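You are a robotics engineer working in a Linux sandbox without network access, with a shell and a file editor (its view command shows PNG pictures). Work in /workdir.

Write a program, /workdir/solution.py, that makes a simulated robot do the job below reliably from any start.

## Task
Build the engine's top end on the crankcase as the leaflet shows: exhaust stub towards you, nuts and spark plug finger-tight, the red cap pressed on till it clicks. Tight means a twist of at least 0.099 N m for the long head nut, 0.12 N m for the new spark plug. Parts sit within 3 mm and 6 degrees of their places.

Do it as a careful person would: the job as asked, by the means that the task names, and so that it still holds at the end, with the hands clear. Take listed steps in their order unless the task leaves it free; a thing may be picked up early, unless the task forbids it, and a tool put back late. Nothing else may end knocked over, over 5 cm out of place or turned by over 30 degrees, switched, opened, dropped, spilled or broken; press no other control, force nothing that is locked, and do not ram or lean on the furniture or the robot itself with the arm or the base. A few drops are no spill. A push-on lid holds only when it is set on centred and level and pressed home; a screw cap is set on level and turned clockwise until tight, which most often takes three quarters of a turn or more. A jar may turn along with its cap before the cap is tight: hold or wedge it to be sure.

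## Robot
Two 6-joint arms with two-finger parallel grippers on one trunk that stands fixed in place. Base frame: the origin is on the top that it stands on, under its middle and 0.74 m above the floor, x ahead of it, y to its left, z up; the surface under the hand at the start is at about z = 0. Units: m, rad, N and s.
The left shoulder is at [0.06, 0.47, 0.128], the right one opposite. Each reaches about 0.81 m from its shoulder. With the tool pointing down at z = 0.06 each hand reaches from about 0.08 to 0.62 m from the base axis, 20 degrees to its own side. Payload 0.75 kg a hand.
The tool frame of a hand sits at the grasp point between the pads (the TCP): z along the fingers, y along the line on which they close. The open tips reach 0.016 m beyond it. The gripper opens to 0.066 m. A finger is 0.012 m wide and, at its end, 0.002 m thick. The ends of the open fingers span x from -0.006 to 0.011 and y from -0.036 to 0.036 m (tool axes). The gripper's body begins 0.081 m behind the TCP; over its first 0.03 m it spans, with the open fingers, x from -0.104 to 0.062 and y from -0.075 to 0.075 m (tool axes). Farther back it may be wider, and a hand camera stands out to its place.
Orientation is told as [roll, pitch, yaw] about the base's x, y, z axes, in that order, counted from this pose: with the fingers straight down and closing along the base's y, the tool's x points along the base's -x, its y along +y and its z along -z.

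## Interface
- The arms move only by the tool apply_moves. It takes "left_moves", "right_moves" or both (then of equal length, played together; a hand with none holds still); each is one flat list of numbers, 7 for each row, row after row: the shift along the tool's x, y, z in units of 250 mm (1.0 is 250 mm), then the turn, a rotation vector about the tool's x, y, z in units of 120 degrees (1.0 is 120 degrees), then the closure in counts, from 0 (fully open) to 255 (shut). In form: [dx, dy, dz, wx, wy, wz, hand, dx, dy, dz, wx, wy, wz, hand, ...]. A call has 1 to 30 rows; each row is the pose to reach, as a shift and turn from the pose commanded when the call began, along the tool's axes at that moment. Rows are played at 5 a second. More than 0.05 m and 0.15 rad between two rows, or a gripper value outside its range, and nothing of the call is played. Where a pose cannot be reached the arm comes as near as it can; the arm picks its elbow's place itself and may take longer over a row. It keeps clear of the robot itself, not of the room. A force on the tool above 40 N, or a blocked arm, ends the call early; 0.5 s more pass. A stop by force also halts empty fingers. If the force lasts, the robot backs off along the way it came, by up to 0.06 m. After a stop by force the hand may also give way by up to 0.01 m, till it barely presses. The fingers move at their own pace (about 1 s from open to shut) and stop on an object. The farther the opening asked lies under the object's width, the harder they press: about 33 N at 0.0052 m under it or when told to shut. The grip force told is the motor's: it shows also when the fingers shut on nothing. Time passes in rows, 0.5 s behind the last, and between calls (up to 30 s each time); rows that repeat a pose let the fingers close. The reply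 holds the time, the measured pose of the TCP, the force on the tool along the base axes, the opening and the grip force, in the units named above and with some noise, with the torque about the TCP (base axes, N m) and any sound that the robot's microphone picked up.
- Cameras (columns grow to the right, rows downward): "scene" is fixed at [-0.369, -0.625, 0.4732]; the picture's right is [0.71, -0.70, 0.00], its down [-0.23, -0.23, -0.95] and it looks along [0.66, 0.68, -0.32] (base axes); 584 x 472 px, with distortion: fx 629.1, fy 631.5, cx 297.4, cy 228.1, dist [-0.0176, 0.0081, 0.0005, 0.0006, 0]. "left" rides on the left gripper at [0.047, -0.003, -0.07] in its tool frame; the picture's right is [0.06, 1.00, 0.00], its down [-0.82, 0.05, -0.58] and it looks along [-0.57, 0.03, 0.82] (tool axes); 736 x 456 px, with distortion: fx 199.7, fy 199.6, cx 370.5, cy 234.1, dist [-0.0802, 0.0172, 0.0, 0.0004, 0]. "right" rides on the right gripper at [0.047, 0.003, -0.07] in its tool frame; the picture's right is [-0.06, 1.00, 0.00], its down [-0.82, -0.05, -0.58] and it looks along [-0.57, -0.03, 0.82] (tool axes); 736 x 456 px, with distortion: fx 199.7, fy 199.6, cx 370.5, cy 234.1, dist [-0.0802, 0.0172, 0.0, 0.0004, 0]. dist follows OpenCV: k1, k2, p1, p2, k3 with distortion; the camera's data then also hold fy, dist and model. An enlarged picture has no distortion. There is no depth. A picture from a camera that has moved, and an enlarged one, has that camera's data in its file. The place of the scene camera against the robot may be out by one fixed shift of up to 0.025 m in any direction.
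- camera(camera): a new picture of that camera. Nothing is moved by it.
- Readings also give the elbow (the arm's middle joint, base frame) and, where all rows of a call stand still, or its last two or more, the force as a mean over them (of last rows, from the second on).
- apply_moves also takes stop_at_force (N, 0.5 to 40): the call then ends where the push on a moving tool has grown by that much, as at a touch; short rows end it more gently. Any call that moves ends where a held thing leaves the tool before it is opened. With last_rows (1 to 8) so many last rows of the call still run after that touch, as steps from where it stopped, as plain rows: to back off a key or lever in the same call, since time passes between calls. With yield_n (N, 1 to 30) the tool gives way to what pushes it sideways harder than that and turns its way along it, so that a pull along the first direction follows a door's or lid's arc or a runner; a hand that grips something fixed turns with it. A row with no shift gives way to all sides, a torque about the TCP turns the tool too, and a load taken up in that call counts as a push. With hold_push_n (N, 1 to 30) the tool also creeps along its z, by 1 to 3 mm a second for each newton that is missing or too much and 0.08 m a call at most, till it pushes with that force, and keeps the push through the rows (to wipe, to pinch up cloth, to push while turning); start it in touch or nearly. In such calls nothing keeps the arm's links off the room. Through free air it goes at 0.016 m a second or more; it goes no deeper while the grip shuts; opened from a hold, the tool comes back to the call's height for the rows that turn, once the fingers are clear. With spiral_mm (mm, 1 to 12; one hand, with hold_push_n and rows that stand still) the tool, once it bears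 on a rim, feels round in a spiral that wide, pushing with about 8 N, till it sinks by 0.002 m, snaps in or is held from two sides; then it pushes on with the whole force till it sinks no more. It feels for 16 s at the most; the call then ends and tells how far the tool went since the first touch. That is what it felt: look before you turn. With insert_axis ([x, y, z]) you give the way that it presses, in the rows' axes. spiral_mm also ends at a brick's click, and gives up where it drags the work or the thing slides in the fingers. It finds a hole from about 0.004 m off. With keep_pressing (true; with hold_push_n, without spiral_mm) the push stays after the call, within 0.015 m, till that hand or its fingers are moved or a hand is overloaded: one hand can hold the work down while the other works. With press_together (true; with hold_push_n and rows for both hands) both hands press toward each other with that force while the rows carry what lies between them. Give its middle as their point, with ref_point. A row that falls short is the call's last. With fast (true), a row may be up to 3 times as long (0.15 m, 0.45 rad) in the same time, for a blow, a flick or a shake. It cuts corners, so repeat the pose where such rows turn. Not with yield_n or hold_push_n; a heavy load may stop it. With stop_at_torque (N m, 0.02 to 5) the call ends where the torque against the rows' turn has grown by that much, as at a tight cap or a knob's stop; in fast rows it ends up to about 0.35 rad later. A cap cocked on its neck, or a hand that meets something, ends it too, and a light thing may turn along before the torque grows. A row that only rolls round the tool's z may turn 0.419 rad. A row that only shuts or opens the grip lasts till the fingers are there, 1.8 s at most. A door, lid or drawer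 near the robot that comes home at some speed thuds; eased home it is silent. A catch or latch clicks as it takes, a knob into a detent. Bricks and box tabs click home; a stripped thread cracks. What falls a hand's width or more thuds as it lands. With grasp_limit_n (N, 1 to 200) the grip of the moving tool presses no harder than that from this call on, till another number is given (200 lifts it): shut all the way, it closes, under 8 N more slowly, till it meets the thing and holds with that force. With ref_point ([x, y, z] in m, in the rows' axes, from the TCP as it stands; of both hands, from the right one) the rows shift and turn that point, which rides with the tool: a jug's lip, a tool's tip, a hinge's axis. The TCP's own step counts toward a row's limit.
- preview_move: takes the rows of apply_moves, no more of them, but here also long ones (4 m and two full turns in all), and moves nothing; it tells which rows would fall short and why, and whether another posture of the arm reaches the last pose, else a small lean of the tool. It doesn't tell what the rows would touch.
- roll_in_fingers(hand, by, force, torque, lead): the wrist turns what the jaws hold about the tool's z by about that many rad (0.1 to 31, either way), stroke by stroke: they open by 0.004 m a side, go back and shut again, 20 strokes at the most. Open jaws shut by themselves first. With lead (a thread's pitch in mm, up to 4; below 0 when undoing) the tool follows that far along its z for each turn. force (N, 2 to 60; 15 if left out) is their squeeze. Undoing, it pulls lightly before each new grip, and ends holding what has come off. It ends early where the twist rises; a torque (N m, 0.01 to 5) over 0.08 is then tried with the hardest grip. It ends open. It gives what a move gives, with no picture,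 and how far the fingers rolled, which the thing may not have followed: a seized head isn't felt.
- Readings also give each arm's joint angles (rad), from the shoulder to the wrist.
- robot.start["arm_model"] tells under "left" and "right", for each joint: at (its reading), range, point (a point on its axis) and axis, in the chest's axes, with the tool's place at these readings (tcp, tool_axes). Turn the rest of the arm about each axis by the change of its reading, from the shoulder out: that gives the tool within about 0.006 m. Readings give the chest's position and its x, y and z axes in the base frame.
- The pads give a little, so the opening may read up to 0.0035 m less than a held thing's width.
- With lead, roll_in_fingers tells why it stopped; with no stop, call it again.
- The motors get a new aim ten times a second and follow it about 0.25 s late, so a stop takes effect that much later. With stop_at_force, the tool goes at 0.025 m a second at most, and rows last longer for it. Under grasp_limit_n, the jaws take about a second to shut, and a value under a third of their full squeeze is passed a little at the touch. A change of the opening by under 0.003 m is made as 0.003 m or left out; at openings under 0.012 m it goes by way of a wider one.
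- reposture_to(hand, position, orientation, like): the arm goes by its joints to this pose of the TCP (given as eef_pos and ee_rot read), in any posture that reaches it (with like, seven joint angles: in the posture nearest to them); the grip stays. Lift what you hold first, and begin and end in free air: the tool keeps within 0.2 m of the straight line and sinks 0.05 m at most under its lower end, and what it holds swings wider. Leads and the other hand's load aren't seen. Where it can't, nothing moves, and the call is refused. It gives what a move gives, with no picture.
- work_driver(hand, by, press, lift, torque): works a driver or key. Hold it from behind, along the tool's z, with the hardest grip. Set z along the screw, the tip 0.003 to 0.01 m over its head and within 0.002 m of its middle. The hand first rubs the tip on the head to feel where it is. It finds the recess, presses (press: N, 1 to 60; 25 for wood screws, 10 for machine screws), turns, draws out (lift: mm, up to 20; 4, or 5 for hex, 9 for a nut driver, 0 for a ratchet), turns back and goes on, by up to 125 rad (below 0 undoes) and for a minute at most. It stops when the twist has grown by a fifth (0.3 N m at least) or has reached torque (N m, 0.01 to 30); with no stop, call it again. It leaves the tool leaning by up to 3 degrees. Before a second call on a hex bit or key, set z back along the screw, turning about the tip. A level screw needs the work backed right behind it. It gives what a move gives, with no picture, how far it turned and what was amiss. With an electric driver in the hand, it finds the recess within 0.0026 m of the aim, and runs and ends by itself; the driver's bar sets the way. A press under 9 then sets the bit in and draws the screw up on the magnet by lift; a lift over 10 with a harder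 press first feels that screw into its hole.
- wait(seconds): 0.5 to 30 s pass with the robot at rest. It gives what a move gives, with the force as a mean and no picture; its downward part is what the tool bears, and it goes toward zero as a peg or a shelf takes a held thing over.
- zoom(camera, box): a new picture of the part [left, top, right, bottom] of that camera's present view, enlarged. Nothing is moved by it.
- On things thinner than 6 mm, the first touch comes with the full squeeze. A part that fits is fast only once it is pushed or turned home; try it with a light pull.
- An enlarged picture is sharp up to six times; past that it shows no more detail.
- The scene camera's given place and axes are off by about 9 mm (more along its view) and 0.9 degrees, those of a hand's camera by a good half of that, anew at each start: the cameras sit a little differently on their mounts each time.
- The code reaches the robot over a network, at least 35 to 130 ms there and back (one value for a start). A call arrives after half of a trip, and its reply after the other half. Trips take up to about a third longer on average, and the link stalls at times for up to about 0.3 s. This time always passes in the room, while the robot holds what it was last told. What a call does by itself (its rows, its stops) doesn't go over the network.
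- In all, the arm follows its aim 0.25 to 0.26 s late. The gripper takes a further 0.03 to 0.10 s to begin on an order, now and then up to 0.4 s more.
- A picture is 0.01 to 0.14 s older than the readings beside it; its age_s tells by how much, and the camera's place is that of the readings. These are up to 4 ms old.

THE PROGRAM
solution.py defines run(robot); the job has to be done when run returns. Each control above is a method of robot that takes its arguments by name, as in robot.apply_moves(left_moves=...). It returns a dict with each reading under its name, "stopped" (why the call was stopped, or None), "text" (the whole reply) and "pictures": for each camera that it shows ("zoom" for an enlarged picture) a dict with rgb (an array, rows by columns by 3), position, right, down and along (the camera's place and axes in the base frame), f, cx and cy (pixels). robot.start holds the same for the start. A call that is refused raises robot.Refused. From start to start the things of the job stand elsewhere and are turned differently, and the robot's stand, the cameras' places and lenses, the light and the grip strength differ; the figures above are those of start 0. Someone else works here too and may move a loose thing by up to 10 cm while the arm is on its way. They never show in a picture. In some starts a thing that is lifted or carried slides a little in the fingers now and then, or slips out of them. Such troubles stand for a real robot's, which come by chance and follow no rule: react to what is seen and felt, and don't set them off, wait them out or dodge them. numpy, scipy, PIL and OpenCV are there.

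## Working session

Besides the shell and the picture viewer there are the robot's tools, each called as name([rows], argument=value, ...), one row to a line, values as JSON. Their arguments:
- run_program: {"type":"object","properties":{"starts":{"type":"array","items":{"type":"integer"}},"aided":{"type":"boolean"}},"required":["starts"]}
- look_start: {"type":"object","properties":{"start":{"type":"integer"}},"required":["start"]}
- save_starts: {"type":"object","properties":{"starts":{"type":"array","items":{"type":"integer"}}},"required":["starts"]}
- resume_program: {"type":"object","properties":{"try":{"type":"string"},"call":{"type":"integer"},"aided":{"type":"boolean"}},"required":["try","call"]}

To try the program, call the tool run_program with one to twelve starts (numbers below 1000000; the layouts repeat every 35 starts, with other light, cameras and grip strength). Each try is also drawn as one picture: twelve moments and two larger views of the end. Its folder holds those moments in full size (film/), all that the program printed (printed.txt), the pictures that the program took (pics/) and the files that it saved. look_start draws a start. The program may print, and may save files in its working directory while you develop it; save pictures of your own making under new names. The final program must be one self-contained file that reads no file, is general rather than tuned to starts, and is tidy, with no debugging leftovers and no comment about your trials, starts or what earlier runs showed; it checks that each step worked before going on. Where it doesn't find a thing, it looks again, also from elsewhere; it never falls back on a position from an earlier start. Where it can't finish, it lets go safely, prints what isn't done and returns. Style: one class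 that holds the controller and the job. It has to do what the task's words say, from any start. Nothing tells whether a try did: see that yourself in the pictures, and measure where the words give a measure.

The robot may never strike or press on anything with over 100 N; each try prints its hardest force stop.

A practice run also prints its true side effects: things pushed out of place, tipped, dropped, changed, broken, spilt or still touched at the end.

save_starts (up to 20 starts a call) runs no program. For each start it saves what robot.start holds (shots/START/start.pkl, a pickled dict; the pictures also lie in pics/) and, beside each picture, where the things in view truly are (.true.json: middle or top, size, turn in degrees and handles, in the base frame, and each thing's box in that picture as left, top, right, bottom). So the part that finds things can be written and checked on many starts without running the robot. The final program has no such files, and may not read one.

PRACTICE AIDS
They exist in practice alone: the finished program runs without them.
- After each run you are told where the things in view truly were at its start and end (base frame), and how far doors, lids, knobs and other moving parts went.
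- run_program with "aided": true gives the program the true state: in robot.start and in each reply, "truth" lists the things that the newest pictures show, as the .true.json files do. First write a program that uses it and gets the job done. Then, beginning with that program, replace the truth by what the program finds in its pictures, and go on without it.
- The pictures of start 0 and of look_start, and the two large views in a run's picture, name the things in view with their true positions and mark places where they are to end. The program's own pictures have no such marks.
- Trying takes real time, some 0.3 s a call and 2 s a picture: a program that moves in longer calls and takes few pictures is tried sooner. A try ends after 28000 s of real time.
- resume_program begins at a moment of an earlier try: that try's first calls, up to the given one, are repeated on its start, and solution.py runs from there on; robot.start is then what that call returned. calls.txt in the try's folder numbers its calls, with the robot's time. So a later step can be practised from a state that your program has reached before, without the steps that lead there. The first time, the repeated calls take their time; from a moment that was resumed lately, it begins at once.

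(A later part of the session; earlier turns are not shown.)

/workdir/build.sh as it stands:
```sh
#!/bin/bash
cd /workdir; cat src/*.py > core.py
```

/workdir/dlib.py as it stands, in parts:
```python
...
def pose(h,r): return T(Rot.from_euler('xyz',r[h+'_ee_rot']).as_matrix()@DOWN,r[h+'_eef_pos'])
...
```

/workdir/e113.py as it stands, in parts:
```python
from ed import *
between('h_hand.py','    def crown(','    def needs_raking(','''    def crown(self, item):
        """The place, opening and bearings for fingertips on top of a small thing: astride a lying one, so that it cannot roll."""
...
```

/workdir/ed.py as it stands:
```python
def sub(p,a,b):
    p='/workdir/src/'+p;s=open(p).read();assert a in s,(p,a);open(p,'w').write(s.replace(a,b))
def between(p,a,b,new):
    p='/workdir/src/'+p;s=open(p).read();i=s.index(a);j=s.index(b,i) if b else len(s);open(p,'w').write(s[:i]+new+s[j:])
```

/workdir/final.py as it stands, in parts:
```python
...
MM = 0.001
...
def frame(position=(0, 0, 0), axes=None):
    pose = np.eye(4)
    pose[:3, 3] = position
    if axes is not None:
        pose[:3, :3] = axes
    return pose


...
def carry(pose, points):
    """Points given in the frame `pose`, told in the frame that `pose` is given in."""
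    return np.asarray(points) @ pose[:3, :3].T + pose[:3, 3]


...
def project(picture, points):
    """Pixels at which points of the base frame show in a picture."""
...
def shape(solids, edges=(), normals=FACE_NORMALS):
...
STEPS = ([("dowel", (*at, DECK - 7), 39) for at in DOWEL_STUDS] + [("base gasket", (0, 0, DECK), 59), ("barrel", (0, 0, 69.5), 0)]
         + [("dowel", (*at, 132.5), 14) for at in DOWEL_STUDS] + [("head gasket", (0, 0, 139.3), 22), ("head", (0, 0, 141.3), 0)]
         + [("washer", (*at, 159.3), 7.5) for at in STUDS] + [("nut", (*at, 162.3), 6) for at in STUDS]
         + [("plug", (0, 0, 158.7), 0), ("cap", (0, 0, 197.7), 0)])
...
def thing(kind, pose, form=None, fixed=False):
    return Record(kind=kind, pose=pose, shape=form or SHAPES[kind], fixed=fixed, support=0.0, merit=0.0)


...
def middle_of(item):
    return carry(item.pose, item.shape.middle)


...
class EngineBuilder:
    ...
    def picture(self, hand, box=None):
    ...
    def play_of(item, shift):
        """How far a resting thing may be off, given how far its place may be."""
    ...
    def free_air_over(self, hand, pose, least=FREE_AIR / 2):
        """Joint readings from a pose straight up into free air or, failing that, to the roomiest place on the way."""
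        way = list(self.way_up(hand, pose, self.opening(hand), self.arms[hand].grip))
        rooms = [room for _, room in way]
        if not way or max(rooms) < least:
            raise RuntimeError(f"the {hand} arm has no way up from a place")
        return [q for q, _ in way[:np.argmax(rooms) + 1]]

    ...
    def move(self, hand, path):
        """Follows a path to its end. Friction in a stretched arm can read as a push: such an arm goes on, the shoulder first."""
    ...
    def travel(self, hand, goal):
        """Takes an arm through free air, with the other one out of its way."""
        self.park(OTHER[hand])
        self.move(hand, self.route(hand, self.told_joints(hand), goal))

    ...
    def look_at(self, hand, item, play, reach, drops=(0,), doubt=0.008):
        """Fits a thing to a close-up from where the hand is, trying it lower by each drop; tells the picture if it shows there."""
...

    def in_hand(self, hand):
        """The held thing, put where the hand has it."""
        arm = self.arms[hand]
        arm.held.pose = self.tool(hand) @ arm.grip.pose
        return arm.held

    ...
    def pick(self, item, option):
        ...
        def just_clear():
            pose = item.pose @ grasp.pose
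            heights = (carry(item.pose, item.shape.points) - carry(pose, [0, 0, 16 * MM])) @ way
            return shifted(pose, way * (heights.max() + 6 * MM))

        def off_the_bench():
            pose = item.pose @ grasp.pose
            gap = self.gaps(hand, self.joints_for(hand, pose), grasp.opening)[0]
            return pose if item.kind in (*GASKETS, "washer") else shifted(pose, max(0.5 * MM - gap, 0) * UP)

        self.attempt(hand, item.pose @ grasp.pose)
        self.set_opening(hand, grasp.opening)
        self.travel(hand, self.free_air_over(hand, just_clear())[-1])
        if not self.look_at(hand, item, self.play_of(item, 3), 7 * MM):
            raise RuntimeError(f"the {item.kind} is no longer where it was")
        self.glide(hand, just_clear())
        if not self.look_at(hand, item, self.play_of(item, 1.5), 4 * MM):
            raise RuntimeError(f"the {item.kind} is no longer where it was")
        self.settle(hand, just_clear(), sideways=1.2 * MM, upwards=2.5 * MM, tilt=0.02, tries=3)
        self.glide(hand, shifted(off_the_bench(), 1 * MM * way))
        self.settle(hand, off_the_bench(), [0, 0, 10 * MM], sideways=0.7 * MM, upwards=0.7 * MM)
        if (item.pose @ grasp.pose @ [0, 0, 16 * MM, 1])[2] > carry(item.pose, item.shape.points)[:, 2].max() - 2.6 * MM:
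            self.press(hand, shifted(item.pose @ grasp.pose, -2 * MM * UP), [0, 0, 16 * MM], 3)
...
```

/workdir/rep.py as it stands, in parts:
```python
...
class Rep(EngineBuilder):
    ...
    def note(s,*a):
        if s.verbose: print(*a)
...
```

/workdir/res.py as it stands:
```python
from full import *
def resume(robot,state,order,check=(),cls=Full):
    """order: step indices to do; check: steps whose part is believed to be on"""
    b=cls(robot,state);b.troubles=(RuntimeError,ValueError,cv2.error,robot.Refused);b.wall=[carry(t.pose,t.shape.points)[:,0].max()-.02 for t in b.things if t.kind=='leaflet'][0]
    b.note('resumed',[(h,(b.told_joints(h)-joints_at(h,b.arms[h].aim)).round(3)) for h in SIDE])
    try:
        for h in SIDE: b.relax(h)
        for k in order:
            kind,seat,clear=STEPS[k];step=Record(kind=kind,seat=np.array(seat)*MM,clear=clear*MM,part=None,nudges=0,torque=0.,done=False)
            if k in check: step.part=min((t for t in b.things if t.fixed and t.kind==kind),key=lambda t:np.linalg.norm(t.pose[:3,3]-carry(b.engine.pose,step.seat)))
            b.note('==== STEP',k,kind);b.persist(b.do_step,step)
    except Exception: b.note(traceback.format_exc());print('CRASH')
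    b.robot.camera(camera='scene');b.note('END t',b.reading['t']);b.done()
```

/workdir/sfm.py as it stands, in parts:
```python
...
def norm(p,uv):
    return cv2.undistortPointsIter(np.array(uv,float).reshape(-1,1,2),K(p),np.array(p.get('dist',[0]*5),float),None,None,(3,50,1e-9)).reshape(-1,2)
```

```bash
cd /workdir && cp -r src backup/src_058 && PYTHONPATH=. python - <<'E'
from ed import *
sub('h_hand.py','''        self.travel(hand, self.free_air_over(hand, just_clear())[-1])
        if not self.look_at(hand, item, self.play_of(item, 3), 7 * MM):
''','''        self.come_into_sight(hand, just_clear(), item)
        if not self.look_at(hand, item, self.play_of(item, 3), 7 * MM):
''')
sub('h_hand.py','''    def in_hand(self, hand):
''','''    def come_into_sight(self, hand, pose, item):
        """Travels to the free air over a pose, and comes down towards it till a thing is well inside the camera's picture."""
        path, lower = self.free_air_over(hand, pose), []
        self.travel(hand, path[-1])
        while len(path) > 1:
            view = self.view(hand, path.pop())
            pixels = project(view, carry(item.pose, item.shape.points))
            if (np.abs(pixels - view.size / 2) < view.size / 2 - 30).all(1).any():
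                break
            lower.append(path[-1])
        self.note("into sight", len(lower), len(path))
        if lower:
            self.move(hand, lower)

    def in_hand(self, hand):
''')
E
./build.sh; grep -n "def way_up" -A16 final.py
cat > solution.py <<'E'
import sys
sys.path.insert(0, '/workdir')
from res import *
from rep import Rep
def run(robot):
    r=Rep('058_start657')
    r.things=[t for t in r.things if t.kind!='base gasket' and not (t.kind=='dowel' and np.linalg.norm(middle_of(t)[:2]-[.247,.059])>.02 and np.linalg.norm(middle_of(t)[:2]-[.197,-.093])>.02)]
    print([(t.kind,middle_of(t).round(3).tolist()) for t in r.things if t.kind=='dowel'])
    for kind,seat,_ in STEPS[:3]: r.things.append(thing(kind,r.engine.pose@frame(np.array(seat)*MM),fixed=True))
    r.fallen=r.slipped=None
    for a in r.arms.values(): a.lag=a.lag*0;a.closure=150.
    d={k:v for k,v in r.__dict__.items() if k not in('run','files','verbose','robot','logf','t0','npic','tag')};d['n']=241
    pickle.dump(d,open('st.pkl','wb'))
    resume(robot,'st.pkl',(3,4,5))
E
timeout 500 python -c "
from rep import *
r=Rep('058_start657');print([(t.kind,middle_of(t).round(3).tolist(),round(t.merit,2)) for t in r.things if t.kind=='dowel'])"
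```

```text
1408:    def way_up(self, hand, pose, opening, load):
1409-        """Joint readings from a pose straight up, each with the room there, as far as free air or the arm's reach."""
1410-        elbow = 0.0
1411-        for rise in np.arange(0, 0.25, 8 * MM):
1412-            q = self.reach_leaning(hand, shifted(pose, rise * UP), elbow=elbow * (rise > 0.01))
1413-            if q is None:
1414-                return
1415-            room, elbow = self.room_at(hand, q, opening, load), min(EASY_ELBOW, q[2] - 0.01)
1416-            yield q, room
1417-            if room > FREE_AIR:
1418-                return
1419-
1420-    def shaft(self, hand, pose, opening, load=None):
1421-        """Joint readings from a pose straight up into free air, or None."""
1422-        way = list(self.way_up(hand, pose, opening, load))
1423-        return [q for q, _ in way] if way and way[-1][1] > FREE_AIR else None
1424-
[('dowel', [0.407, 0.051, 0.007], 0.9), ('dowel', [0.264, 0.204, 0.007], 0.85), ('dowel', [0.197, -0.092, 0.008], 0.83), ('dowel', [0.249, 0.059, 0.015], 0.78)]
```

View /workdir/v/c.png

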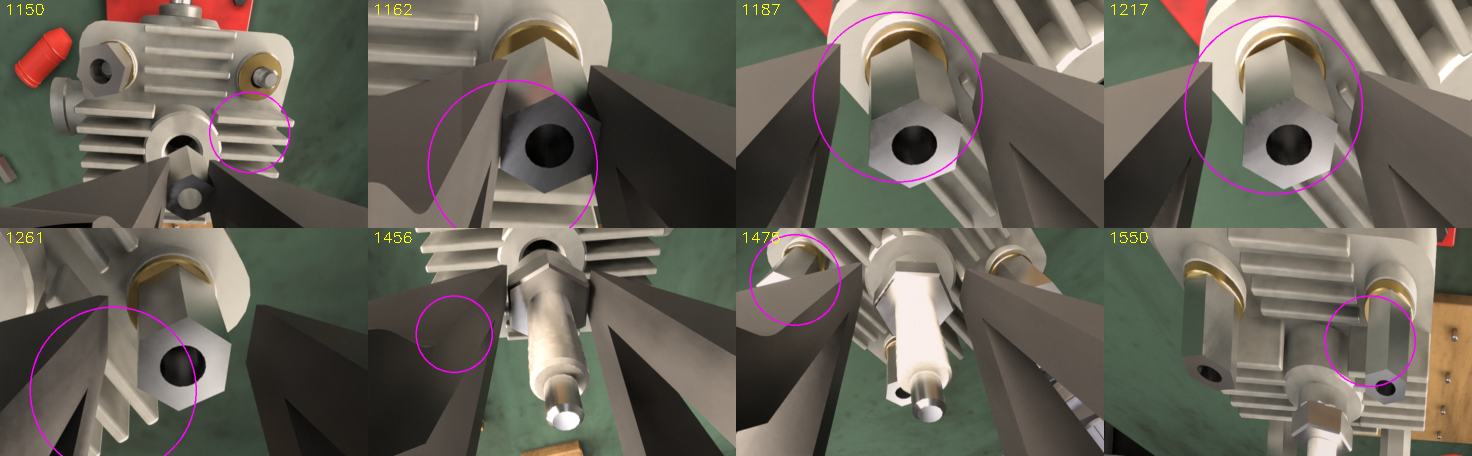

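resume_program(try="058_start657", call=241, aided=true)

```text
start 657: the program ran to its end; ended at 587 s after 151 calls; force stops 4, the hardest at 40 N; side effects: none; picture: runs/059_start657/film.png
truly, at the start (base frame, m): grey base gasket middle [0.264, 0.393, 0.016], turned -69.0 degrees; copper head gasket middle [0.393, 0.361, 0.016], turned -84.0 degrees; black cylinder barrel middle [0.432, 0.229, 0.035], turned -53.0 degrees; finned cylinder head middle [0.177, 0.267, 0.015], turned 41.0 degrees; hollow dowel middle [0.262, 0.204, 0.007], turned -162.0 degrees; thick washer middle [0.34, -0.076, 0.021], turned -89.0 degrees; hollow dowel middle [0.197, -0.093, 0.007], turned 44.0 degrees; thick washer middle [0.341, -0.12, 0.021], turned -89.0 degrees; hollow dowel middle [0.406, 0.052, 0.007], turned -65.0 degrees; thick washer middle [0.342, -0.164, 0.021], turned -89.0 degrees; hollow dowel middle [0.247, 0.059, 0.015], turned -86.0 degrees; thick washer middle [0.343, -0.208, 0.021], turned -89.0 degrees; long head nut middle [0.181, 0.142, 0.007], turned 88.0 degrees; long head nut middle [0.093, -0.014, 0.007], turned -7.0 degrees; long head nut middle [0.44, 0.014, 0.007], turned -152.0 degrees; long head nut middle [0.487, 0.08, 0.007], turned -142.0 degrees
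truly, at the end (base frame, m): grey base gasket middle [0.295, 0.07, 0.069], turned 0.0 degrees; copper head gasket middle [0.393, 0.361, 0.016], turned -84.0 degrees; black cylinder barrel middle [0.28, 0.07, 0.105], turned -90.0 degrees; finned cylinder head middle [0.177, 0.267, 0.015], turned 41.0 degrees; hollow dowel middle [0.323, 0.042, 0.068], turned -79.0 degrees; thick washer middle [0.34, -0.076, 0.021], turned -89.0 degrees; hollow dowel middle [0.323, 0.042, 0.14], turned 58.0 degrees; thick washer middle [0.341, -0.12, 0.021], turned -89.0 degrees; hollow dowel middle [0.267, 0.098, 0.068], turned -19.0 degrees; thick washer middle [0.342, -0.164, 0.021], turned -89.0 degrees; hollow dowel middle [0.267, 0.098, 0.14], turned -65.0 degrees; thick washer middle [0.343, -0.208, 0.021], turned -89.0 degrees; long head nut middle [0.181, 0.142, 0.007], turned 88.0 degrees; long head nut middle [0.093, -0.014, 0.007], turned -7.0 degrees; long head nut middle [0.44, 0.014, 0.007], turned -152.0 degrees; long head nut middle [0.487, 0.08, 0.007], turned -142.0 degrees
[('dowel', [0.197, -0.092, 0.008]), ('dowel', [0.249, 0.059, 0.015])]
```

```bash
cd /workdir && grep "into sight\|TROUBLE\|closed\|STEP" runs/059_start657/log.txt | cut -c1-120; ./build.sh && python strip.py && cp final.py solution.py && cp final.py backup/final_060.py && diff backup/final_058.py solution.py
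```

```text
[243 p0] ==== STEP 3 barrel
[248 p1] into sight 6 15
[259 p4] closed 0.0087 [ 0.1  0.2  0.2 -5.2  3.1  0.5]
[272 p6] into sight 0 1
[278 p9] closed 0.0202 [-0.9 -0.6 -0.1  3.5 -2.4 -2. ]
[295 p14] ==== STEP 4 dowel
[302 p15] into sight 0 9
[309 p18] closed 0.0083 [ 0.   0.1  0.9 -9.   1.4 -6.5]
[344 p25] ==== STEP 5 dowel
[350 p26] into sight 0 9
[364 p29] closed 0.0083 [-0.2  1.3  0.  -5.3  5.9  0.9]
lines 2463 longest 132 classes ['EngineBuilder']
unknown set()
unknown attrs set()
1733a1734,1746
>     def come_into_sight(self, hand, pose, item):
>         """Travels to the free air over a pose, and comes down towards it till a thing is well inside the camera's picture."""
>         path, lower = self.free_air_over(hand, pose), []
>         self.travel(hand, path[-1])
>         while len(path) > 1:
>             view = self.view(hand, path.pop())
>             pixels = project(view, carry(item.pose, item.shape.points))
>             if (np.abs(pixels - view.size / 2) < view.size / 2 - 30).all(1).any():
>                 break
>             lower.append(path[-1])
>         if lower:
>             self.move(hand, lower)
> 
1806c1819
<         self.travel(hand, self.free_air_over(hand, just_clear())[-1])
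---
>         self.come_into_sight(hand, just_clear(), item)
```

run_program(starts=[692,700,702,703,705,708,709,712,718,726])

```text
start 692: the program ran to its end; ended at 2510 s after 1685 calls; force stops 1, the hardest at 40 N; side effects: none; picture: runs/060_start692/film.png
truly, at the start (base frame, m): grey base gasket middle [0.264, 0.393, 0.016], turned -69.0 degrees; copper head gasket middle [0.393, 0.361, 0.016], turned -84.0 degrees; black cylinder barrel middle [0.432, 0.229, 0.035], turned -53.0 degrees; finned cylinder head middle [0.177, 0.267, 0.015], turned 41.0 degrees; hollow dowel middle [0.262, 0.204, 0.007], turned -162.0 degrees; thick washer middle [0.34, -0.076, 0.021], turned -89.0 degrees; hollow dowel middle [0.197, -0.093, 0.007], turned 44.0 degrees; thick washer middle [0.341, -0.12, 0.021], turned -89.0 degrees; hollow dowel middle [0.406, 0.052, 0.007], turned -65.0 degrees; thick washer middle [0.342, -0.164, 0.021], turned -89.0 degrees; hollow dowel middle [0.247, 0.059, 0.015], turned -86.0 degrees; thick washer middle [0.343, -0.208, 0.021], turned -89.0 degrees; long head nut middle [0.181, 0.142, 0.007], turned 88.0 degrees; long head nut middle [0.093, -0.014, 0.007], turned -7.0 degrees; long head nut middle [0.44, 0.014, 0.007], turned -152.0 degrees; long head nut middle [0.487, 0.08, 0.007], turned -142.0 degrees
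truly, at the end (base frame, m): grey base gasket middle [0.294, 0.07, 0.069], turned 0.0 degrees; copper head gasket middle [0.295, 0.069, 0.14], turned 0.0 degrees; black cylinder barrel middle [0.28, 0.07, 0.104], turned -90.0 degrees; finned cylinder head middle [0.295, 0.069, 0.156], turned 90.0 degrees; thick washer middle [0.267, 0.098, 0.16], turned -114.0 degrees; thick washer middle [0.267, 0.042, 0.16], turned 22.0 degrees; hollow dowel middle [0.323, 0.042, 0.139], turned 19.0 degrees; thick washer middle [0.322, 0.042, 0.16], turned -113.0 degrees; thick washer middle [0.323, 0.098, 0.16], turned 144.0 degrees; long head nut middle [0.267, 0.042, 0.174], turned -26.0 degrees; long head nut middle [0.267, 0.098, 0.174], turned -20.0 degrees; long head nut middle [0.323, 0.098, 0.174], turned -151.0 degrees; long head nut middle [0.323, 0.042, 0.174], turned 58.0 degrees; new spark plug middle [0.295, 0.069, 0.193], turned -22.0 degrees; red plug cap middle [0.295, 0.069, 0.223], turned -150.0 degrees; flange nut middle [0.295, -0.57, 0.093], turned -90.0 degrees
Trying again: the washer is no longer where it was.
Trying again: the washer does not go on.
Trying again: the nut slipped out of the fingers.
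The top end is built. Twists at the wrist in N m: nut 0.23, nut 0.21, nut 0.30, nut 0.27, plug 0.27.

start 700: the program ran to its end; ended at 2237 s after 1453 calls; force stops 2, the hardest at 40 N; side effects: none; picture: runs/060_start700/film.png
truly, at the start (base frame, m): grey base gasket middle [0.278, 0.267, 0.016], turned -87.0 degrees; copper head gasket middle [0.417, 0.292, 0.016], turned -96.0 degrees; black cylinder barrel middle [0.407, 0.161, 0.035], turned -61.0 degrees; finned cylinder head middle [0.221, 0.113, 0.015], turned 29.0 degrees; hollow dowel middle [0.28, -0.286, 0.016], turned -11.0 degrees; thick washer middle [0.308, -0.162, 0.021], turned -90.0 degrees; hollow dowel middle [0.507, -0.248, 0.007], turned -25.0 degrees; thick washer middle [0.308, -0.206, 0.021], turned -90.0 degrees; hollow dowel middle [0.149, -0.197, 0.007], turned 147.0 degrees; thick washer middle [0.308, -0.25, 0.021], turned -90.0 degrees; hollow dowel middle [0.365, 0.035, 0.007], turned -58.0 degrees; thick washer middle [0.308, -0.294, 0.021], turned -90.0 degrees; long head nut middle [0.196, -0.006, 0.007], turned 144.0 degrees; long head nut middle [0.416, -0.022, 0.007], turned -150.0 degrees; long head nut middle [0.418, -0.271, 0.016], turned -54.0 degrees; long head nut middle [0.494, -0.027, 0.007], turned 122.0 degrees
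truly, at the end (base frame, m): grey base gasket middle [0.295, -0.03, 0.069], turned 180.0 degrees; copper head gasket middle [0.295, -0.03, 0.14], turned 0.0 degrees; black cylinder barrel middle [0.28, -0.03, 0.104], turned -90.0 degrees; finned cylinder head middle [0.294, -0.03, 0.156], turned -90.0 degrees; hollow dowel middle [0.267, -0.002, 0.068], turned 23.0 degrees; thick washer middle [0.267, -0.002, 0.16], turned 69.0 degrees; thick washer middle [0.323, -0.002, 0.16], turned -136.0 degrees; thick washer middle [0.323, -0.058, 0.16], turned -91.0 degrees; long head nut middle [0.323, -0.002, 0.174], turned -69.0 degrees; long head nut middle [0.267, -0.002, 0.174], turned -143.0 degrees; long head nut middle [0.267, -0.058, 0.174], turned 48.0 degrees; long head nut middle [0.323, -0.058, 0.174], turned 61.0 degrees; new spark plug middle [0.294, -0.03, 0.193], turned -122.0 degrees; red plug cap middle [0.294, -0.03, 0.223], turned -145.0 degrees; new shoe middle [0.254, -0.482, 0.014], turned -90.0 degrees; flange nut middle [0.295, -0.67, 0.093], turned -90.0 degrees
The top end is built. Twists at the wrist in N m: nut 0.28, nut 0.21, nut 0.25, nut 0.27, plug 0.25.

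start 702: the program ran to its end; ended at 2284 s after 1451 calls; force stops 2, the hardest at 40 N; side effects: none; picture: runs/060_start702/film.png
truly, at the start (base frame, m): grey base gasket middle [0.242, 0.283, 0.016], turned -103.0 degrees; copper head gasket middle [0.431, 0.3, 0.016], turned -122.0 degrees; black cylinder barrel middle [0.405, 0.149, 0.035], turned -91.0 degrees; finned cylinder head middle [0.184, 0.169, 0.015], turned 81.0 degrees; hollow dowel middle [0.209, 0.035, 0.007], turned 163.0 degrees; thick washer middle [0.333, -0.17, 0.021], turned -80.0 degrees; hollow dowel middle [0.449, -0.243, 0.016], turned 91.0 degrees; thick washer middle [0.341, -0.213, 0.021], turned -80.0 degrees; thick washer middle [0.349, -0.257, 0.021], turned -80.0 degrees; hollow dowel middle [0.364, 0.076, 0.007], turned 157.0 degrees; thick washer middle [0.357, -0.3, 0.021], turned -80.0 degrees; long head nut middle [0.141, -0.055, 0.007], turned 96.0 degrees; long head nut middle [0.148, 0.023, 0.007], turned -53.0 degrees; long head nut middle [0.406, 0.019, 0.007], turned -21.0 degrees; long head nut middle [0.186, -0.143, 0.007], turned 96.0 degrees; new spark plug middle [0.385, -0.288, 0.019], turned -20.0 degrees
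truly, at the end (base frame, m): grey base gasket middle [0.295, -0.03, 0.069], turned -179.0 degrees; copper head gasket middle [0.296, -0.03, 0.14], turned 90.0 degrees; black cylinder barrel middle [0.28, -0.03, 0.104], turned -90.0 degrees; finned cylinder head middle [0.295, -0.031, 0.156], turned 90.0 degrees; hollow dowel middle [0.323, -0.058, 0.139], turned -153.0 degrees; thick washer middle [0.267, -0.058, 0.16], turned -22.0 degrees; hollow dowel middle [0.267, -0.002, 0.068], turned -162.0 degrees; hollow dowel middle [0.323, -0.058, 0.068], turned 82.0 degrees; thick washer middle [0.323, -0.058, 0.16], turned 21.0 degrees; long head nut middle [0.267, -0.002, 0.174], turned -23.0 degrees; long head nut middle [0.323, -0.002, 0.174], turned -122.0 degrees; long head nut middle [0.323, -0.058, 0.174], turned 56.0 degrees; long head nut middle [0.267, -0.058, 0.174], turned -99.0 degrees; new spark plug middle [0.295, -0.031, 0.193], turned 0.0 degrees; red plug cap middle [0.295, -0.031, 0.223], turned 81.0 degrees; new shoe middle [0.254, -0.482, 0.014], turned -90.0 degrees
The top end is built. Twists at the wrist in N m: nut 0.23, nut 0.24, nut 0.28, nut 0.22, plug 0.59.

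start 703: the program ran to its end; ended at 2262 s after 1480 calls; force stops 2, the hardest at 40 N; side effects: none; picture: runs/060_start703/film.png
truly, at the start (base frame, m): grey base gasket middle [0.221, 0.3, 0.016], turned -88.0 degrees; copper head gasket middle [0.391, 0.375, 0.016], turned -72.0 degrees; black cylinder barrel middle [0.168, 0.183, 0.035], turned -107.0 degrees; finned cylinder head middle [0.155, -0.024, 0.015], turned 94.0 degrees; hollow dowel middle [0.167, -0.112, 0.007], turned -35.0 degrees; thick washer middle [0.308, -0.112, 0.021], turned -90.0 degrees; hollow dowel middle [0.24, 0.069, 0.015], turned -32.0 degrees; thick washer middle [0.308, -0.156, 0.021], turned -90.0 degrees; hollow dowel middle [0.452, -0.001, 0.007], turned 144.0 degrees; thick washer middle [0.308, -0.2, 0.021], turned -90.0 degrees; hollow dowel middle [0.329, -0.068, 0.007], turned 108.0 degrees; thick washer middle [0.308, -0.244, 0.021], turned -90.0 degrees; long head nut middle [0.451, 0.208, 0.007], turned 25.0 degrees; long head nut middle [0.432, 0.042, 0.007], turned 147.0 degrees; long head nut middle [0.18, -0.235, 0.007], turned -162.0 degrees; long head nut middle [0.55, -0.154, 0.007], turned -172.0 degrees
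truly, at the end (base frame, m): grey base gasket middle [0.295, 0.02, 0.069], turned 0.0 degrees; copper head gasket middle [0.295, 0.019, 0.14], turned 0.0 degrees; black cylinder barrel middle [0.28, 0.02, 0.104], turned -90.0 degrees; finned cylinder head middle [0.295, 0.019, 0.156], turned 90.0 degrees; thick washer middle [0.323, -0.008, 0.16], turned -114.0 degrees; thick washer middle [0.267, -0.008, 0.16], turned -45.0 degrees; hollow dowel middle [0.323, -0.008, 0.068], turned -137.0 degrees; thick washer middle [0.323, 0.048, 0.16], turned -114.0 degrees; thick washer middle [0.267, 0.048, 0.16], turned -113.0 degrees; long head nut middle [0.323, 0.048, 0.174], turned -89.0 degrees; long head nut middle [0.323, -0.008, 0.174], turned -70.0 degrees; long head nut middle [0.267, 0.048, 0.174], turned 141.0 degrees; long head nut middle [0.267, -0.008, 0.174], turned -95.0 degrees; new spark plug middle [0.295, 0.019, 0.193], turned 4.0 degrees; red plug cap middle [0.295, 0.019, 0.223], turned -90.0 degrees; flange nut middle [0.295, -0.62, 0.093], turned -90.0 degrees
The top end is built. Twists at the wrist in N m: nut 0.19, nut 0.25, nut 0.23, nut 0.31, plug 0.64.

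start 705: the program ran to its end; ended at 2198 s after 1416 calls; force stops 1, the hardest at 40 N; side effects: none; picture: runs/060_start705/film.png
truly, at the start (base frame, m): grey base gasket middle [0.182, 0.284, 0.016], turned -107.0 degrees; copper head gasket middle [0.421, 0.228, 0.016], turned -111.0 degrees; black cylinder barrel middle [0.401, 0.103, 0.035], turned -105.0 degrees; finned cylinder head middle [0.187, 0.123, 0.015], turned -40.0 degrees; hollow dowel middle [0.16, -0.117, 0.007], turned 100.0 degrees; thick washer middle [0.308, -0.162, 0.021], turned -90.0 degrees; hollow dowel middle [0.367, -0.105, 0.007], turned 53.0 degrees; thick washer middle [0.308, -0.206, 0.021], turned -90.0 degrees; hollow dowel middle [0.17, -0.362, 0.007], turned -39.0 degrees; thick washer middle [0.308, -0.25, 0.021], turned -90.0 degrees; thick washer middle [0.308, -0.294, 0.021], turned -90.0 degrees; long head nut middle [0.238, -0.277, 0.016], turned -179.0 degrees; long head nut middle [0.279, 0.129, 0.007], turned 102.0 degrees; long head nut middle [0.327, -0.384, 0.007], turned 30.0 degrees; long head nut middle [0.539, -0.242, 0.007], turned 87.0 degrees; new spark plug middle [0.489, 0.09, 0.01], turned 42.0 degrees
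truly, at the end (base frame, m): grey base gasket middle [0.295, -0.03, 0.069], turned 90.0 degrees; copper head gasket middle [0.294, -0.031, 0.14], turned 90.0 degrees; black cylinder barrel middle [0.28, -0.03, 0.104], turned -90.0 degrees; finned cylinder head middle [0.294, -0.03, 0.156], turned -90.0 degrees; thick washer middle [0.267, -0.058, 0.16], turned 66.0 degrees; hollow dowel middle [0.267, -0.002, 0.139], turned -106.0 degrees; thick washer middle [0.323, -0.058, 0.16], turned 65.0 degrees; thick washer middle [0.323, -0.002, 0.16], turned 68.0 degrees; long head nut middle [0.267, -0.058, 0.174], turned 97.0 degrees; long head nut middle [0.323, -0.058, 0.174], turned 108.0 degrees; long head nut middle [0.323, -0.002, 0.174], turned -134.0 degrees; long head nut middle [0.267, -0.002, 0.174], turned -122.0 degrees; new spark plug middle [0.294, -0.03, 0.193], turned -146.0 degrees; red plug cap middle [0.294, -0.03, 0.223], turned -177.0 degrees; new shoe middle [0.254, -0.482, 0.014], turned -90.0 degrees; flange nut middle [0.295, -0.67, 0.093], turned -90.0 degrees
Trying again: the nut is no longer where it was.
Trying again: the nut is no longer where it was.
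The top end is built. Twists at the wrist in N m: nut 0.21, nut 0.21, nut 0.31, nut 0.22, plug 0.28.

start 708: the program ran to its end; ended at 2112 s after 1450 calls; force stops 4, the hardest at 40 N; side effects: none; picture: runs/060_start708/film.png
truly, at the start (base frame, m): grey base gasket middle [0.146, 0.329, 0.016], turned -105.0 degrees; copper head gasket middle [0.366, 0.357, 0.016], turned -73.0 degrees; black cylinder barrel middle [0.331, 0.209, 0.035], turned -7.0 degrees; finned cylinder head middle [0.053, 0.193, 0.015], turned 77.0 degrees; hollow dowel middle [0.414, -0.154, 0.007], turned -172.0 degrees; thick washer middle [0.258, -0.112, 0.021], turned -90.0 degrees; hollow dowel middle [0.448, -0.191, 0.007], turned 126.0 degrees; thick washer middle [0.258, -0.156, 0.021], turned -90.0 degrees; hollow dowel middle [0.511, -0.178, 0.007], turned -116.0 degrees; thick washer middle [0.258, -0.2, 0.021], turned -90.0 degrees; hollow dowel middle [0.143, -0.236, 0.007], turned -151.0 degrees; thick washer middle [0.258, -0.244, 0.021], turned -90.0 degrees; long head nut middle [0.343, 0.036, 0.007], turned -97.0 degrees; long head nut middle [0.31, -0.31, 0.007], turned 65.0 degrees; long head nut middle [0.4, -0.24, 0.011], turned 0.0 degrees; long head nut middle [0.396, -0.029, 0.007], turned -115.0 degrees
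truly, at the end (base frame, m): grey base gasket middle [0.244, 0.02, 0.069], turned 0.0 degrees; copper head gasket middle [0.244, 0.02, 0.14], turned 0.0 degrees; black cylinder barrel middle [0.23, 0.02, 0.104], turned -90.0 degrees; finned cylinder head middle [0.245, 0.02, 0.156], turned -90.0 degrees; hollow dowel middle [0.217, 0.048, 0.139], turned -94.0 degrees; hollow dowel middle [0.273, -0.008, 0.139], turned 119.0 degrees; hollow dowel middle [0.273, -0.008, 0.068], turned -108.0 degrees; long head nut middle [0.217, -0.008, 0.174], turned 67.0 degrees; long head nut middle [0.217, 0.048, 0.174], turned 161.0 degrees; long head nut middle [0.273, -0.008, 0.174], turned -89.0 degrees; long head nut middle [0.273, 0.048, 0.174], turned -90.0 degrees; new spark plug middle [0.245, 0.02, 0.193], turned -92.0 degrees; red plug cap middle [0.245, 0.02, 0.223], turned -135.0 degrees; flange nut middle [0.245, -0.62, 0.093], turned -90.0 degrees; blue shoe spring middle [0.248, -0.593, 0.059], turned 175.0 degrees; clutch bell middle [0.245, -0.62, 0.061], turned -90.0 degrees
The top end is built. Twists at the wrist in N m: nut 0.21, nut 0.21, nut 0.23, nut 0.24, plug 0.23.

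start 709: the program ran to its end; ended at 2351 s after 1496 calls; force stops 4, the hardest at 42 N; side effects: none; picture: runs/060_start709/film.png
truly, at the start (base frame, m): grey base gasket middle [0.177, 0.316, 0.016], turned -104.0 degrees; copper head gasket middle [0.436, 0.272, 0.016], turned -61.0 degrees; black cylinder barrel middle [0.44, -0.037, 0.035], turned -164.0 degrees; finned cylinder head middle [0.437, 0.116, 0.015], turned 84.0 degrees; hollow dowel middle [0.497, -0.263, 0.007], turned -160.0 degrees; thick washer middle [0.308, -0.162, 0.021], turned -90.0 degrees; hollow dowel middle [0.169, 0.021, 0.007], turned 154.0 degrees; thick washer middle [0.308, -0.206, 0.021], turned -90.0 degrees; thick washer middle [0.308, -0.25, 0.021], turned -90.0 degrees; hollow dowel middle [0.5, -0.317, 0.007], turned 8.0 degrees; thick washer middle [0.308, -0.294, 0.021], turned -90.0 degrees; long head nut middle [0.272, -0.352, 0.007], turned -152.0 degrees; long head nut middle [0.254, 0.138, 0.007], turned 36.0 degrees; long head nut middle [0.225, -0.01, 0.007], turned -163.0 degrees; long head nut middle [0.132, -0.091, 0.007], turned -41.0 degrees; new spark plug middle [0.227, -0.12, 0.01], turned 59.0 degrees
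truly, at the end (base frame, m): grey base gasket middle [0.295, -0.03, 0.069], turned 0.0 degrees; copper head gasket middle [0.295, -0.029, 0.14], turned 180.0 degrees; black cylinder barrel middle [0.28, -0.03, 0.104], turned -90.0 degrees; finned cylinder head middle [0.295, -0.03, 0.156], turned 90.0 degrees; thick washer middle [0.267, -0.002, 0.16], turned 67.0 degrees; thick washer middle [0.323, -0.002, 0.16], turned -136.0 degrees; thick washer middle [0.323, -0.058, 0.16], turned 66.0 degrees; thick washer middle [0.267, -0.058, 0.16], turned -115.0 degrees; long head nut middle [0.323, -0.058, 0.174], turned 56.0 degrees; long head nut middle [0.267, -0.058, 0.174], turned 35.0 degrees; long head nut middle [0.323, -0.002, 0.174], turned -67.0 degrees; long head nut middle [0.267, -0.002, 0.174], turned -2.0 degrees; new spark plug middle [0.295, -0.03, 0.193], turned 98.0 degrees; red plug cap middle [0.295, -0.03, 0.223], turned -84.0 degrees; new shoe middle [0.255, -0.482, 0.014], turned -90.0 degrees; flange nut middle [0.295, -0.67, 0.093], turned -90.0 degrees
Trying again: the head gasket slipped out of the fingers.
The top end is built. Twists at the wrist in N m: nut 0.21, nut 0.24, nut 0.27, nut 0.25, plug 0.24.

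start 712: the program ran to its end; ended at 2561 s after 1679 calls; force stops 3, the hardest at 40 N; side effects: none; picture: runs/060_start712/film.png
truly, at the start (base frame, m): grey base gasket middle [0.188, 0.284, 0.016], turned -91.0 degrees; copper head gasket middle [0.398, 0.297, 0.016], turned -73.0 degrees; black cylinder barrel middle [0.342, 0.065, 0.035], turned 45.0 degrees; finned cylinder head middle [0.339, 0.19, 0.015], turned -91.0 degrees; thick washer middle [0.258, -0.162, 0.021], turned -90.0 degrees; hollow dowel middle [0.102, -0.02, 0.007], turned -177.0 degrees; thick washer middle [0.258, -0.206, 0.021], turned -90.0 degrees; thick washer middle [0.258, -0.25, 0.021], turned -90.0 degrees; thick washer middle [0.258, -0.294, 0.021], turned -90.0 degrees; long head nut middle [0.436, 0.011, 0.007], turned -113.0 degrees; long head nut middle [0.207, -0.311, 0.016], turned -62.0 degrees; long head nut middle [0.136, -0.26, 0.007], turned -91.0 degrees; long head nut middle [0.447, -0.257, 0.007], turned 5.0 degrees; new spark plug middle [0.172, -0.113, 0.013], turned 124.0 degrees; red plug cap middle [0.365, -0.059, 0.01], turned -165.0 degrees; wooden peg board middle [0.288, -0.228, 0.012], turned -90.0 degrees
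truly, at the end (base frame, m): grey base gasket middle [0.246, -0.03, 0.069], turned 0.0 degrees; copper head gasket middle [0.244, -0.03, 0.14], turned 180.0 degrees; black cylinder barrel middle [0.23, -0.03, 0.104], turned -90.0 degrees; finned cylinder head middle [0.244, -0.03, 0.156], turned 90.0 degrees; thick washer middle [0.273, -0.002, 0.16], turned 44.0 degrees; thick washer middle [0.217, -0.058, 0.16], turned -46.0 degrees; thick washer middle [0.273, -0.058, 0.16], turned 68.0 degrees; thick washer middle [0.217, -0.002, 0.16], turned -68.0 degrees; long head nut middle [0.273, -0.058, 0.174], turned 54.0 degrees; long head nut middle [0.217, -0.058, 0.174], turned -85.0 degrees; long head nut middle [0.273, -0.002, 0.174], turned -69.0 degrees; long head nut middle [0.217, -0.002, 0.174], turned -48.0 degrees; new spark plug middle [0.244, -0.03, 0.193], turned -142.0 degrees; red plug cap middle [0.244, -0.03, 0.223], turned -28.0 degrees; flange nut middle [0.245, -0.67, 0.093], turned -90.0 degrees; new shoe middle [0.205, -0.482, 0.014], turned -90.0 degrees
Trying again: the nut is no longer where it was.
Trying again: the plug slipped out of the fingers.
The top end is built. Twists at the wrist in N m: nut 0.22, nut 0.23, nut 0.22, nut 0.23, plug 0.25.

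start 718: the program ran to its end; ended at 2335 s after 1558 calls; force stops 2, the hardest at 40 N; side effects: none; picture: runs/060_start718/film.png
truly, at the start (base frame, m): grey base gasket middle [0.209, 0.382, 0.016], turned -87.0 degrees; copper head gasket middle [0.402, 0.406, 0.016], turned -75.0 degrees; black cylinder barrel middle [0.349, 0.274, 0.035], turned 79.0 degrees; finned cylinder head middle [0.163, 0.164, 0.015], turned 99.0 degrees; hollow dowel middle [0.418, 0.006, 0.007], turned 89.0 degrees; thick washer middle [0.308, -0.062, 0.021], turned -90.0 degrees; hollow dowel middle [0.344, -0.277, 0.007], turned -153.0 degrees; thick washer middle [0.308, -0.106, 0.021], turned -90.0 degrees; hollow dowel middle [0.262, 0.142, 0.015], turned -143.0 degrees; thick washer middle [0.308, -0.15, 0.021], turned -90.0 degrees; hollow dowel middle [0.208, -0.133, 0.007], turned 36.0 degrees; thick washer middle [0.308, -0.194, 0.021], turned -90.0 degrees; long head nut middle [0.485, -0.084, 0.007], turned 59.0 degrees; long head nut middle [0.147, 0.031, 0.007], turned 112.0 degrees; long head nut middle [0.275, -0.11, 0.016], turned -171.0 degrees; long head nut middle [0.253, -0.17, 0.016], turned -172.0 degrees
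truly, at the end (base frame, m): grey base gasket middle [0.295, 0.07, 0.069], turned -180.0 degrees; copper head gasket middle [0.294, 0.069, 0.14], turned 0.0 degrees; black cylinder barrel middle [0.28, 0.07, 0.104], turned -90.0 degrees; finned cylinder head middle [0.295, 0.069, 0.156], turned -90.0 degrees; hollow dowel middle [0.267, 0.098, 0.068], turned 107.0 degrees; thick washer middle [0.323, 0.042, 0.16], turned 157.0 degrees; thick washer middle [0.323, 0.098, 0.16], turned -125.0 degrees; long head nut middle [0.323, 0.042, 0.174], turned -26.0 degrees; long head nut middle [0.323, 0.098, 0.174], turned -141.0 degrees; long head nut middle [0.267, 0.042, 0.174], turned -49.0 degrees; long head nut middle [0.267, 0.098, 0.174], turned 86.0 degrees; new spark plug middle [0.295, 0.069, 0.193], turned -30.0 degrees; red plug cap middle [0.295, 0.069, 0.223], turned 70.0 degrees; flange nut middle [0.295, -0.57, 0.093], turned -90.0 degrees; clutch bell middle [0.295, -0.57, 0.061], turned -90.0 degrees; burnt shoe middle [0.276, -0.568, 0.049], turned 90.0 degrees
Trying again: the washer does not go on.
The top end is built. Twists at the wrist in N m: nut 0.19, nut 0.29, nut 0.31, nut 0.28, plug 0.42.

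start 726: the program ran to its end; ended at 2181 s after 1409 calls; force stops 1, the hardest at 40 N; side effects: none; picture: runs/060_start726/film.png
truly, at the start (base frame, m): grey base gasket middle [0.289, 0.526, 0.016], turned -57.0 degrees; copper head gasket middle [0.406, 0.529, 0.016], turned -85.0 degrees; black cylinder barrel middle [0.419, 0.343, 0.035], turned 139.0 degrees; finned cylinder head middle [0.193, 0.341, 0.015], turned 58.0 degrees; hollow dowel middle [0.222, 0.184, 0.005], turned -90.0 degrees; thick washer middle [0.308, 0.038, 0.021], turned -90.0 degrees; hollow dowel middle [0.186, -0.036, 0.007], turned -133.0 degrees; thick washer middle [0.308, -0.006, 0.021], turned -90.0 degrees; hollow dowel middle [0.518, -0.112, 0.007], turned 149.0 degrees; thick washer middle [0.308, -0.05, 0.021], turned -90.0 degrees; hollow dowel middle [0.191, 0.107, 0.007], turned -64.0 degrees; thick washer middle [0.308, -0.094, 0.021], turned -90.0 degrees; long head nut middle [0.354, -0.124, 0.011], turned -90.0 degrees; long head nut middle [0.484, -0.026, 0.007], turned 109.0 degrees; long head nut middle [0.272, -0.188, 0.007], turned 157.0 degrees; long head nut middle [0.097, -0.073, 0.007], turned -58.0 degrees
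truly, at the end (base frame, m): grey base gasket middle [0.295, 0.17, 0.069], turned 0.0 degrees; copper head gasket middle [0.295, 0.17, 0.14], turned 89.0 degrees; black cylinder barrel middle [0.28, 0.17, 0.104], turned -90.0 degrees; finned cylinder head middle [0.295, 0.17, 0.156], turned 89.0 degrees; thick washer middle [0.323, 0.142, 0.16], turned -114.0 degrees; thick washer middle [0.267, 0.142, 0.16], turned 175.0 degrees; thick washer middle [0.323, 0.197, 0.16], turned -112.0 degrees; thick washer middle [0.267, 0.198, 0.16], turned -114.0 degrees; long head nut middle [0.267, 0.198, 0.174], turned -138.0 degrees; long head nut middle [0.323, 0.142, 0.174], turned 45.0 degrees; long head nut middle [0.267, 0.142, 0.174], turned -131.0 degrees; long head nut middle [0.323, 0.198, 0.174], turned -131.0 degrees; new spark plug middle [0.295, 0.17, 0.193], turned 76.0 degrees; red plug cap middle [0.295, 0.17, 0.223], turned -172.0 degrees; flange nut middle [0.295, -0.47, 0.093], turned -90.0 degrees; clutch bell middle [0.295, -0.47, 0.061], turned -90.0 degrees
Trying again: the dowel does not go home.
The top end is built. Twists at the wrist in N m: nut 0.21, nut 0.20, nut 0.25, nut 0.26, plug 0.55.
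```

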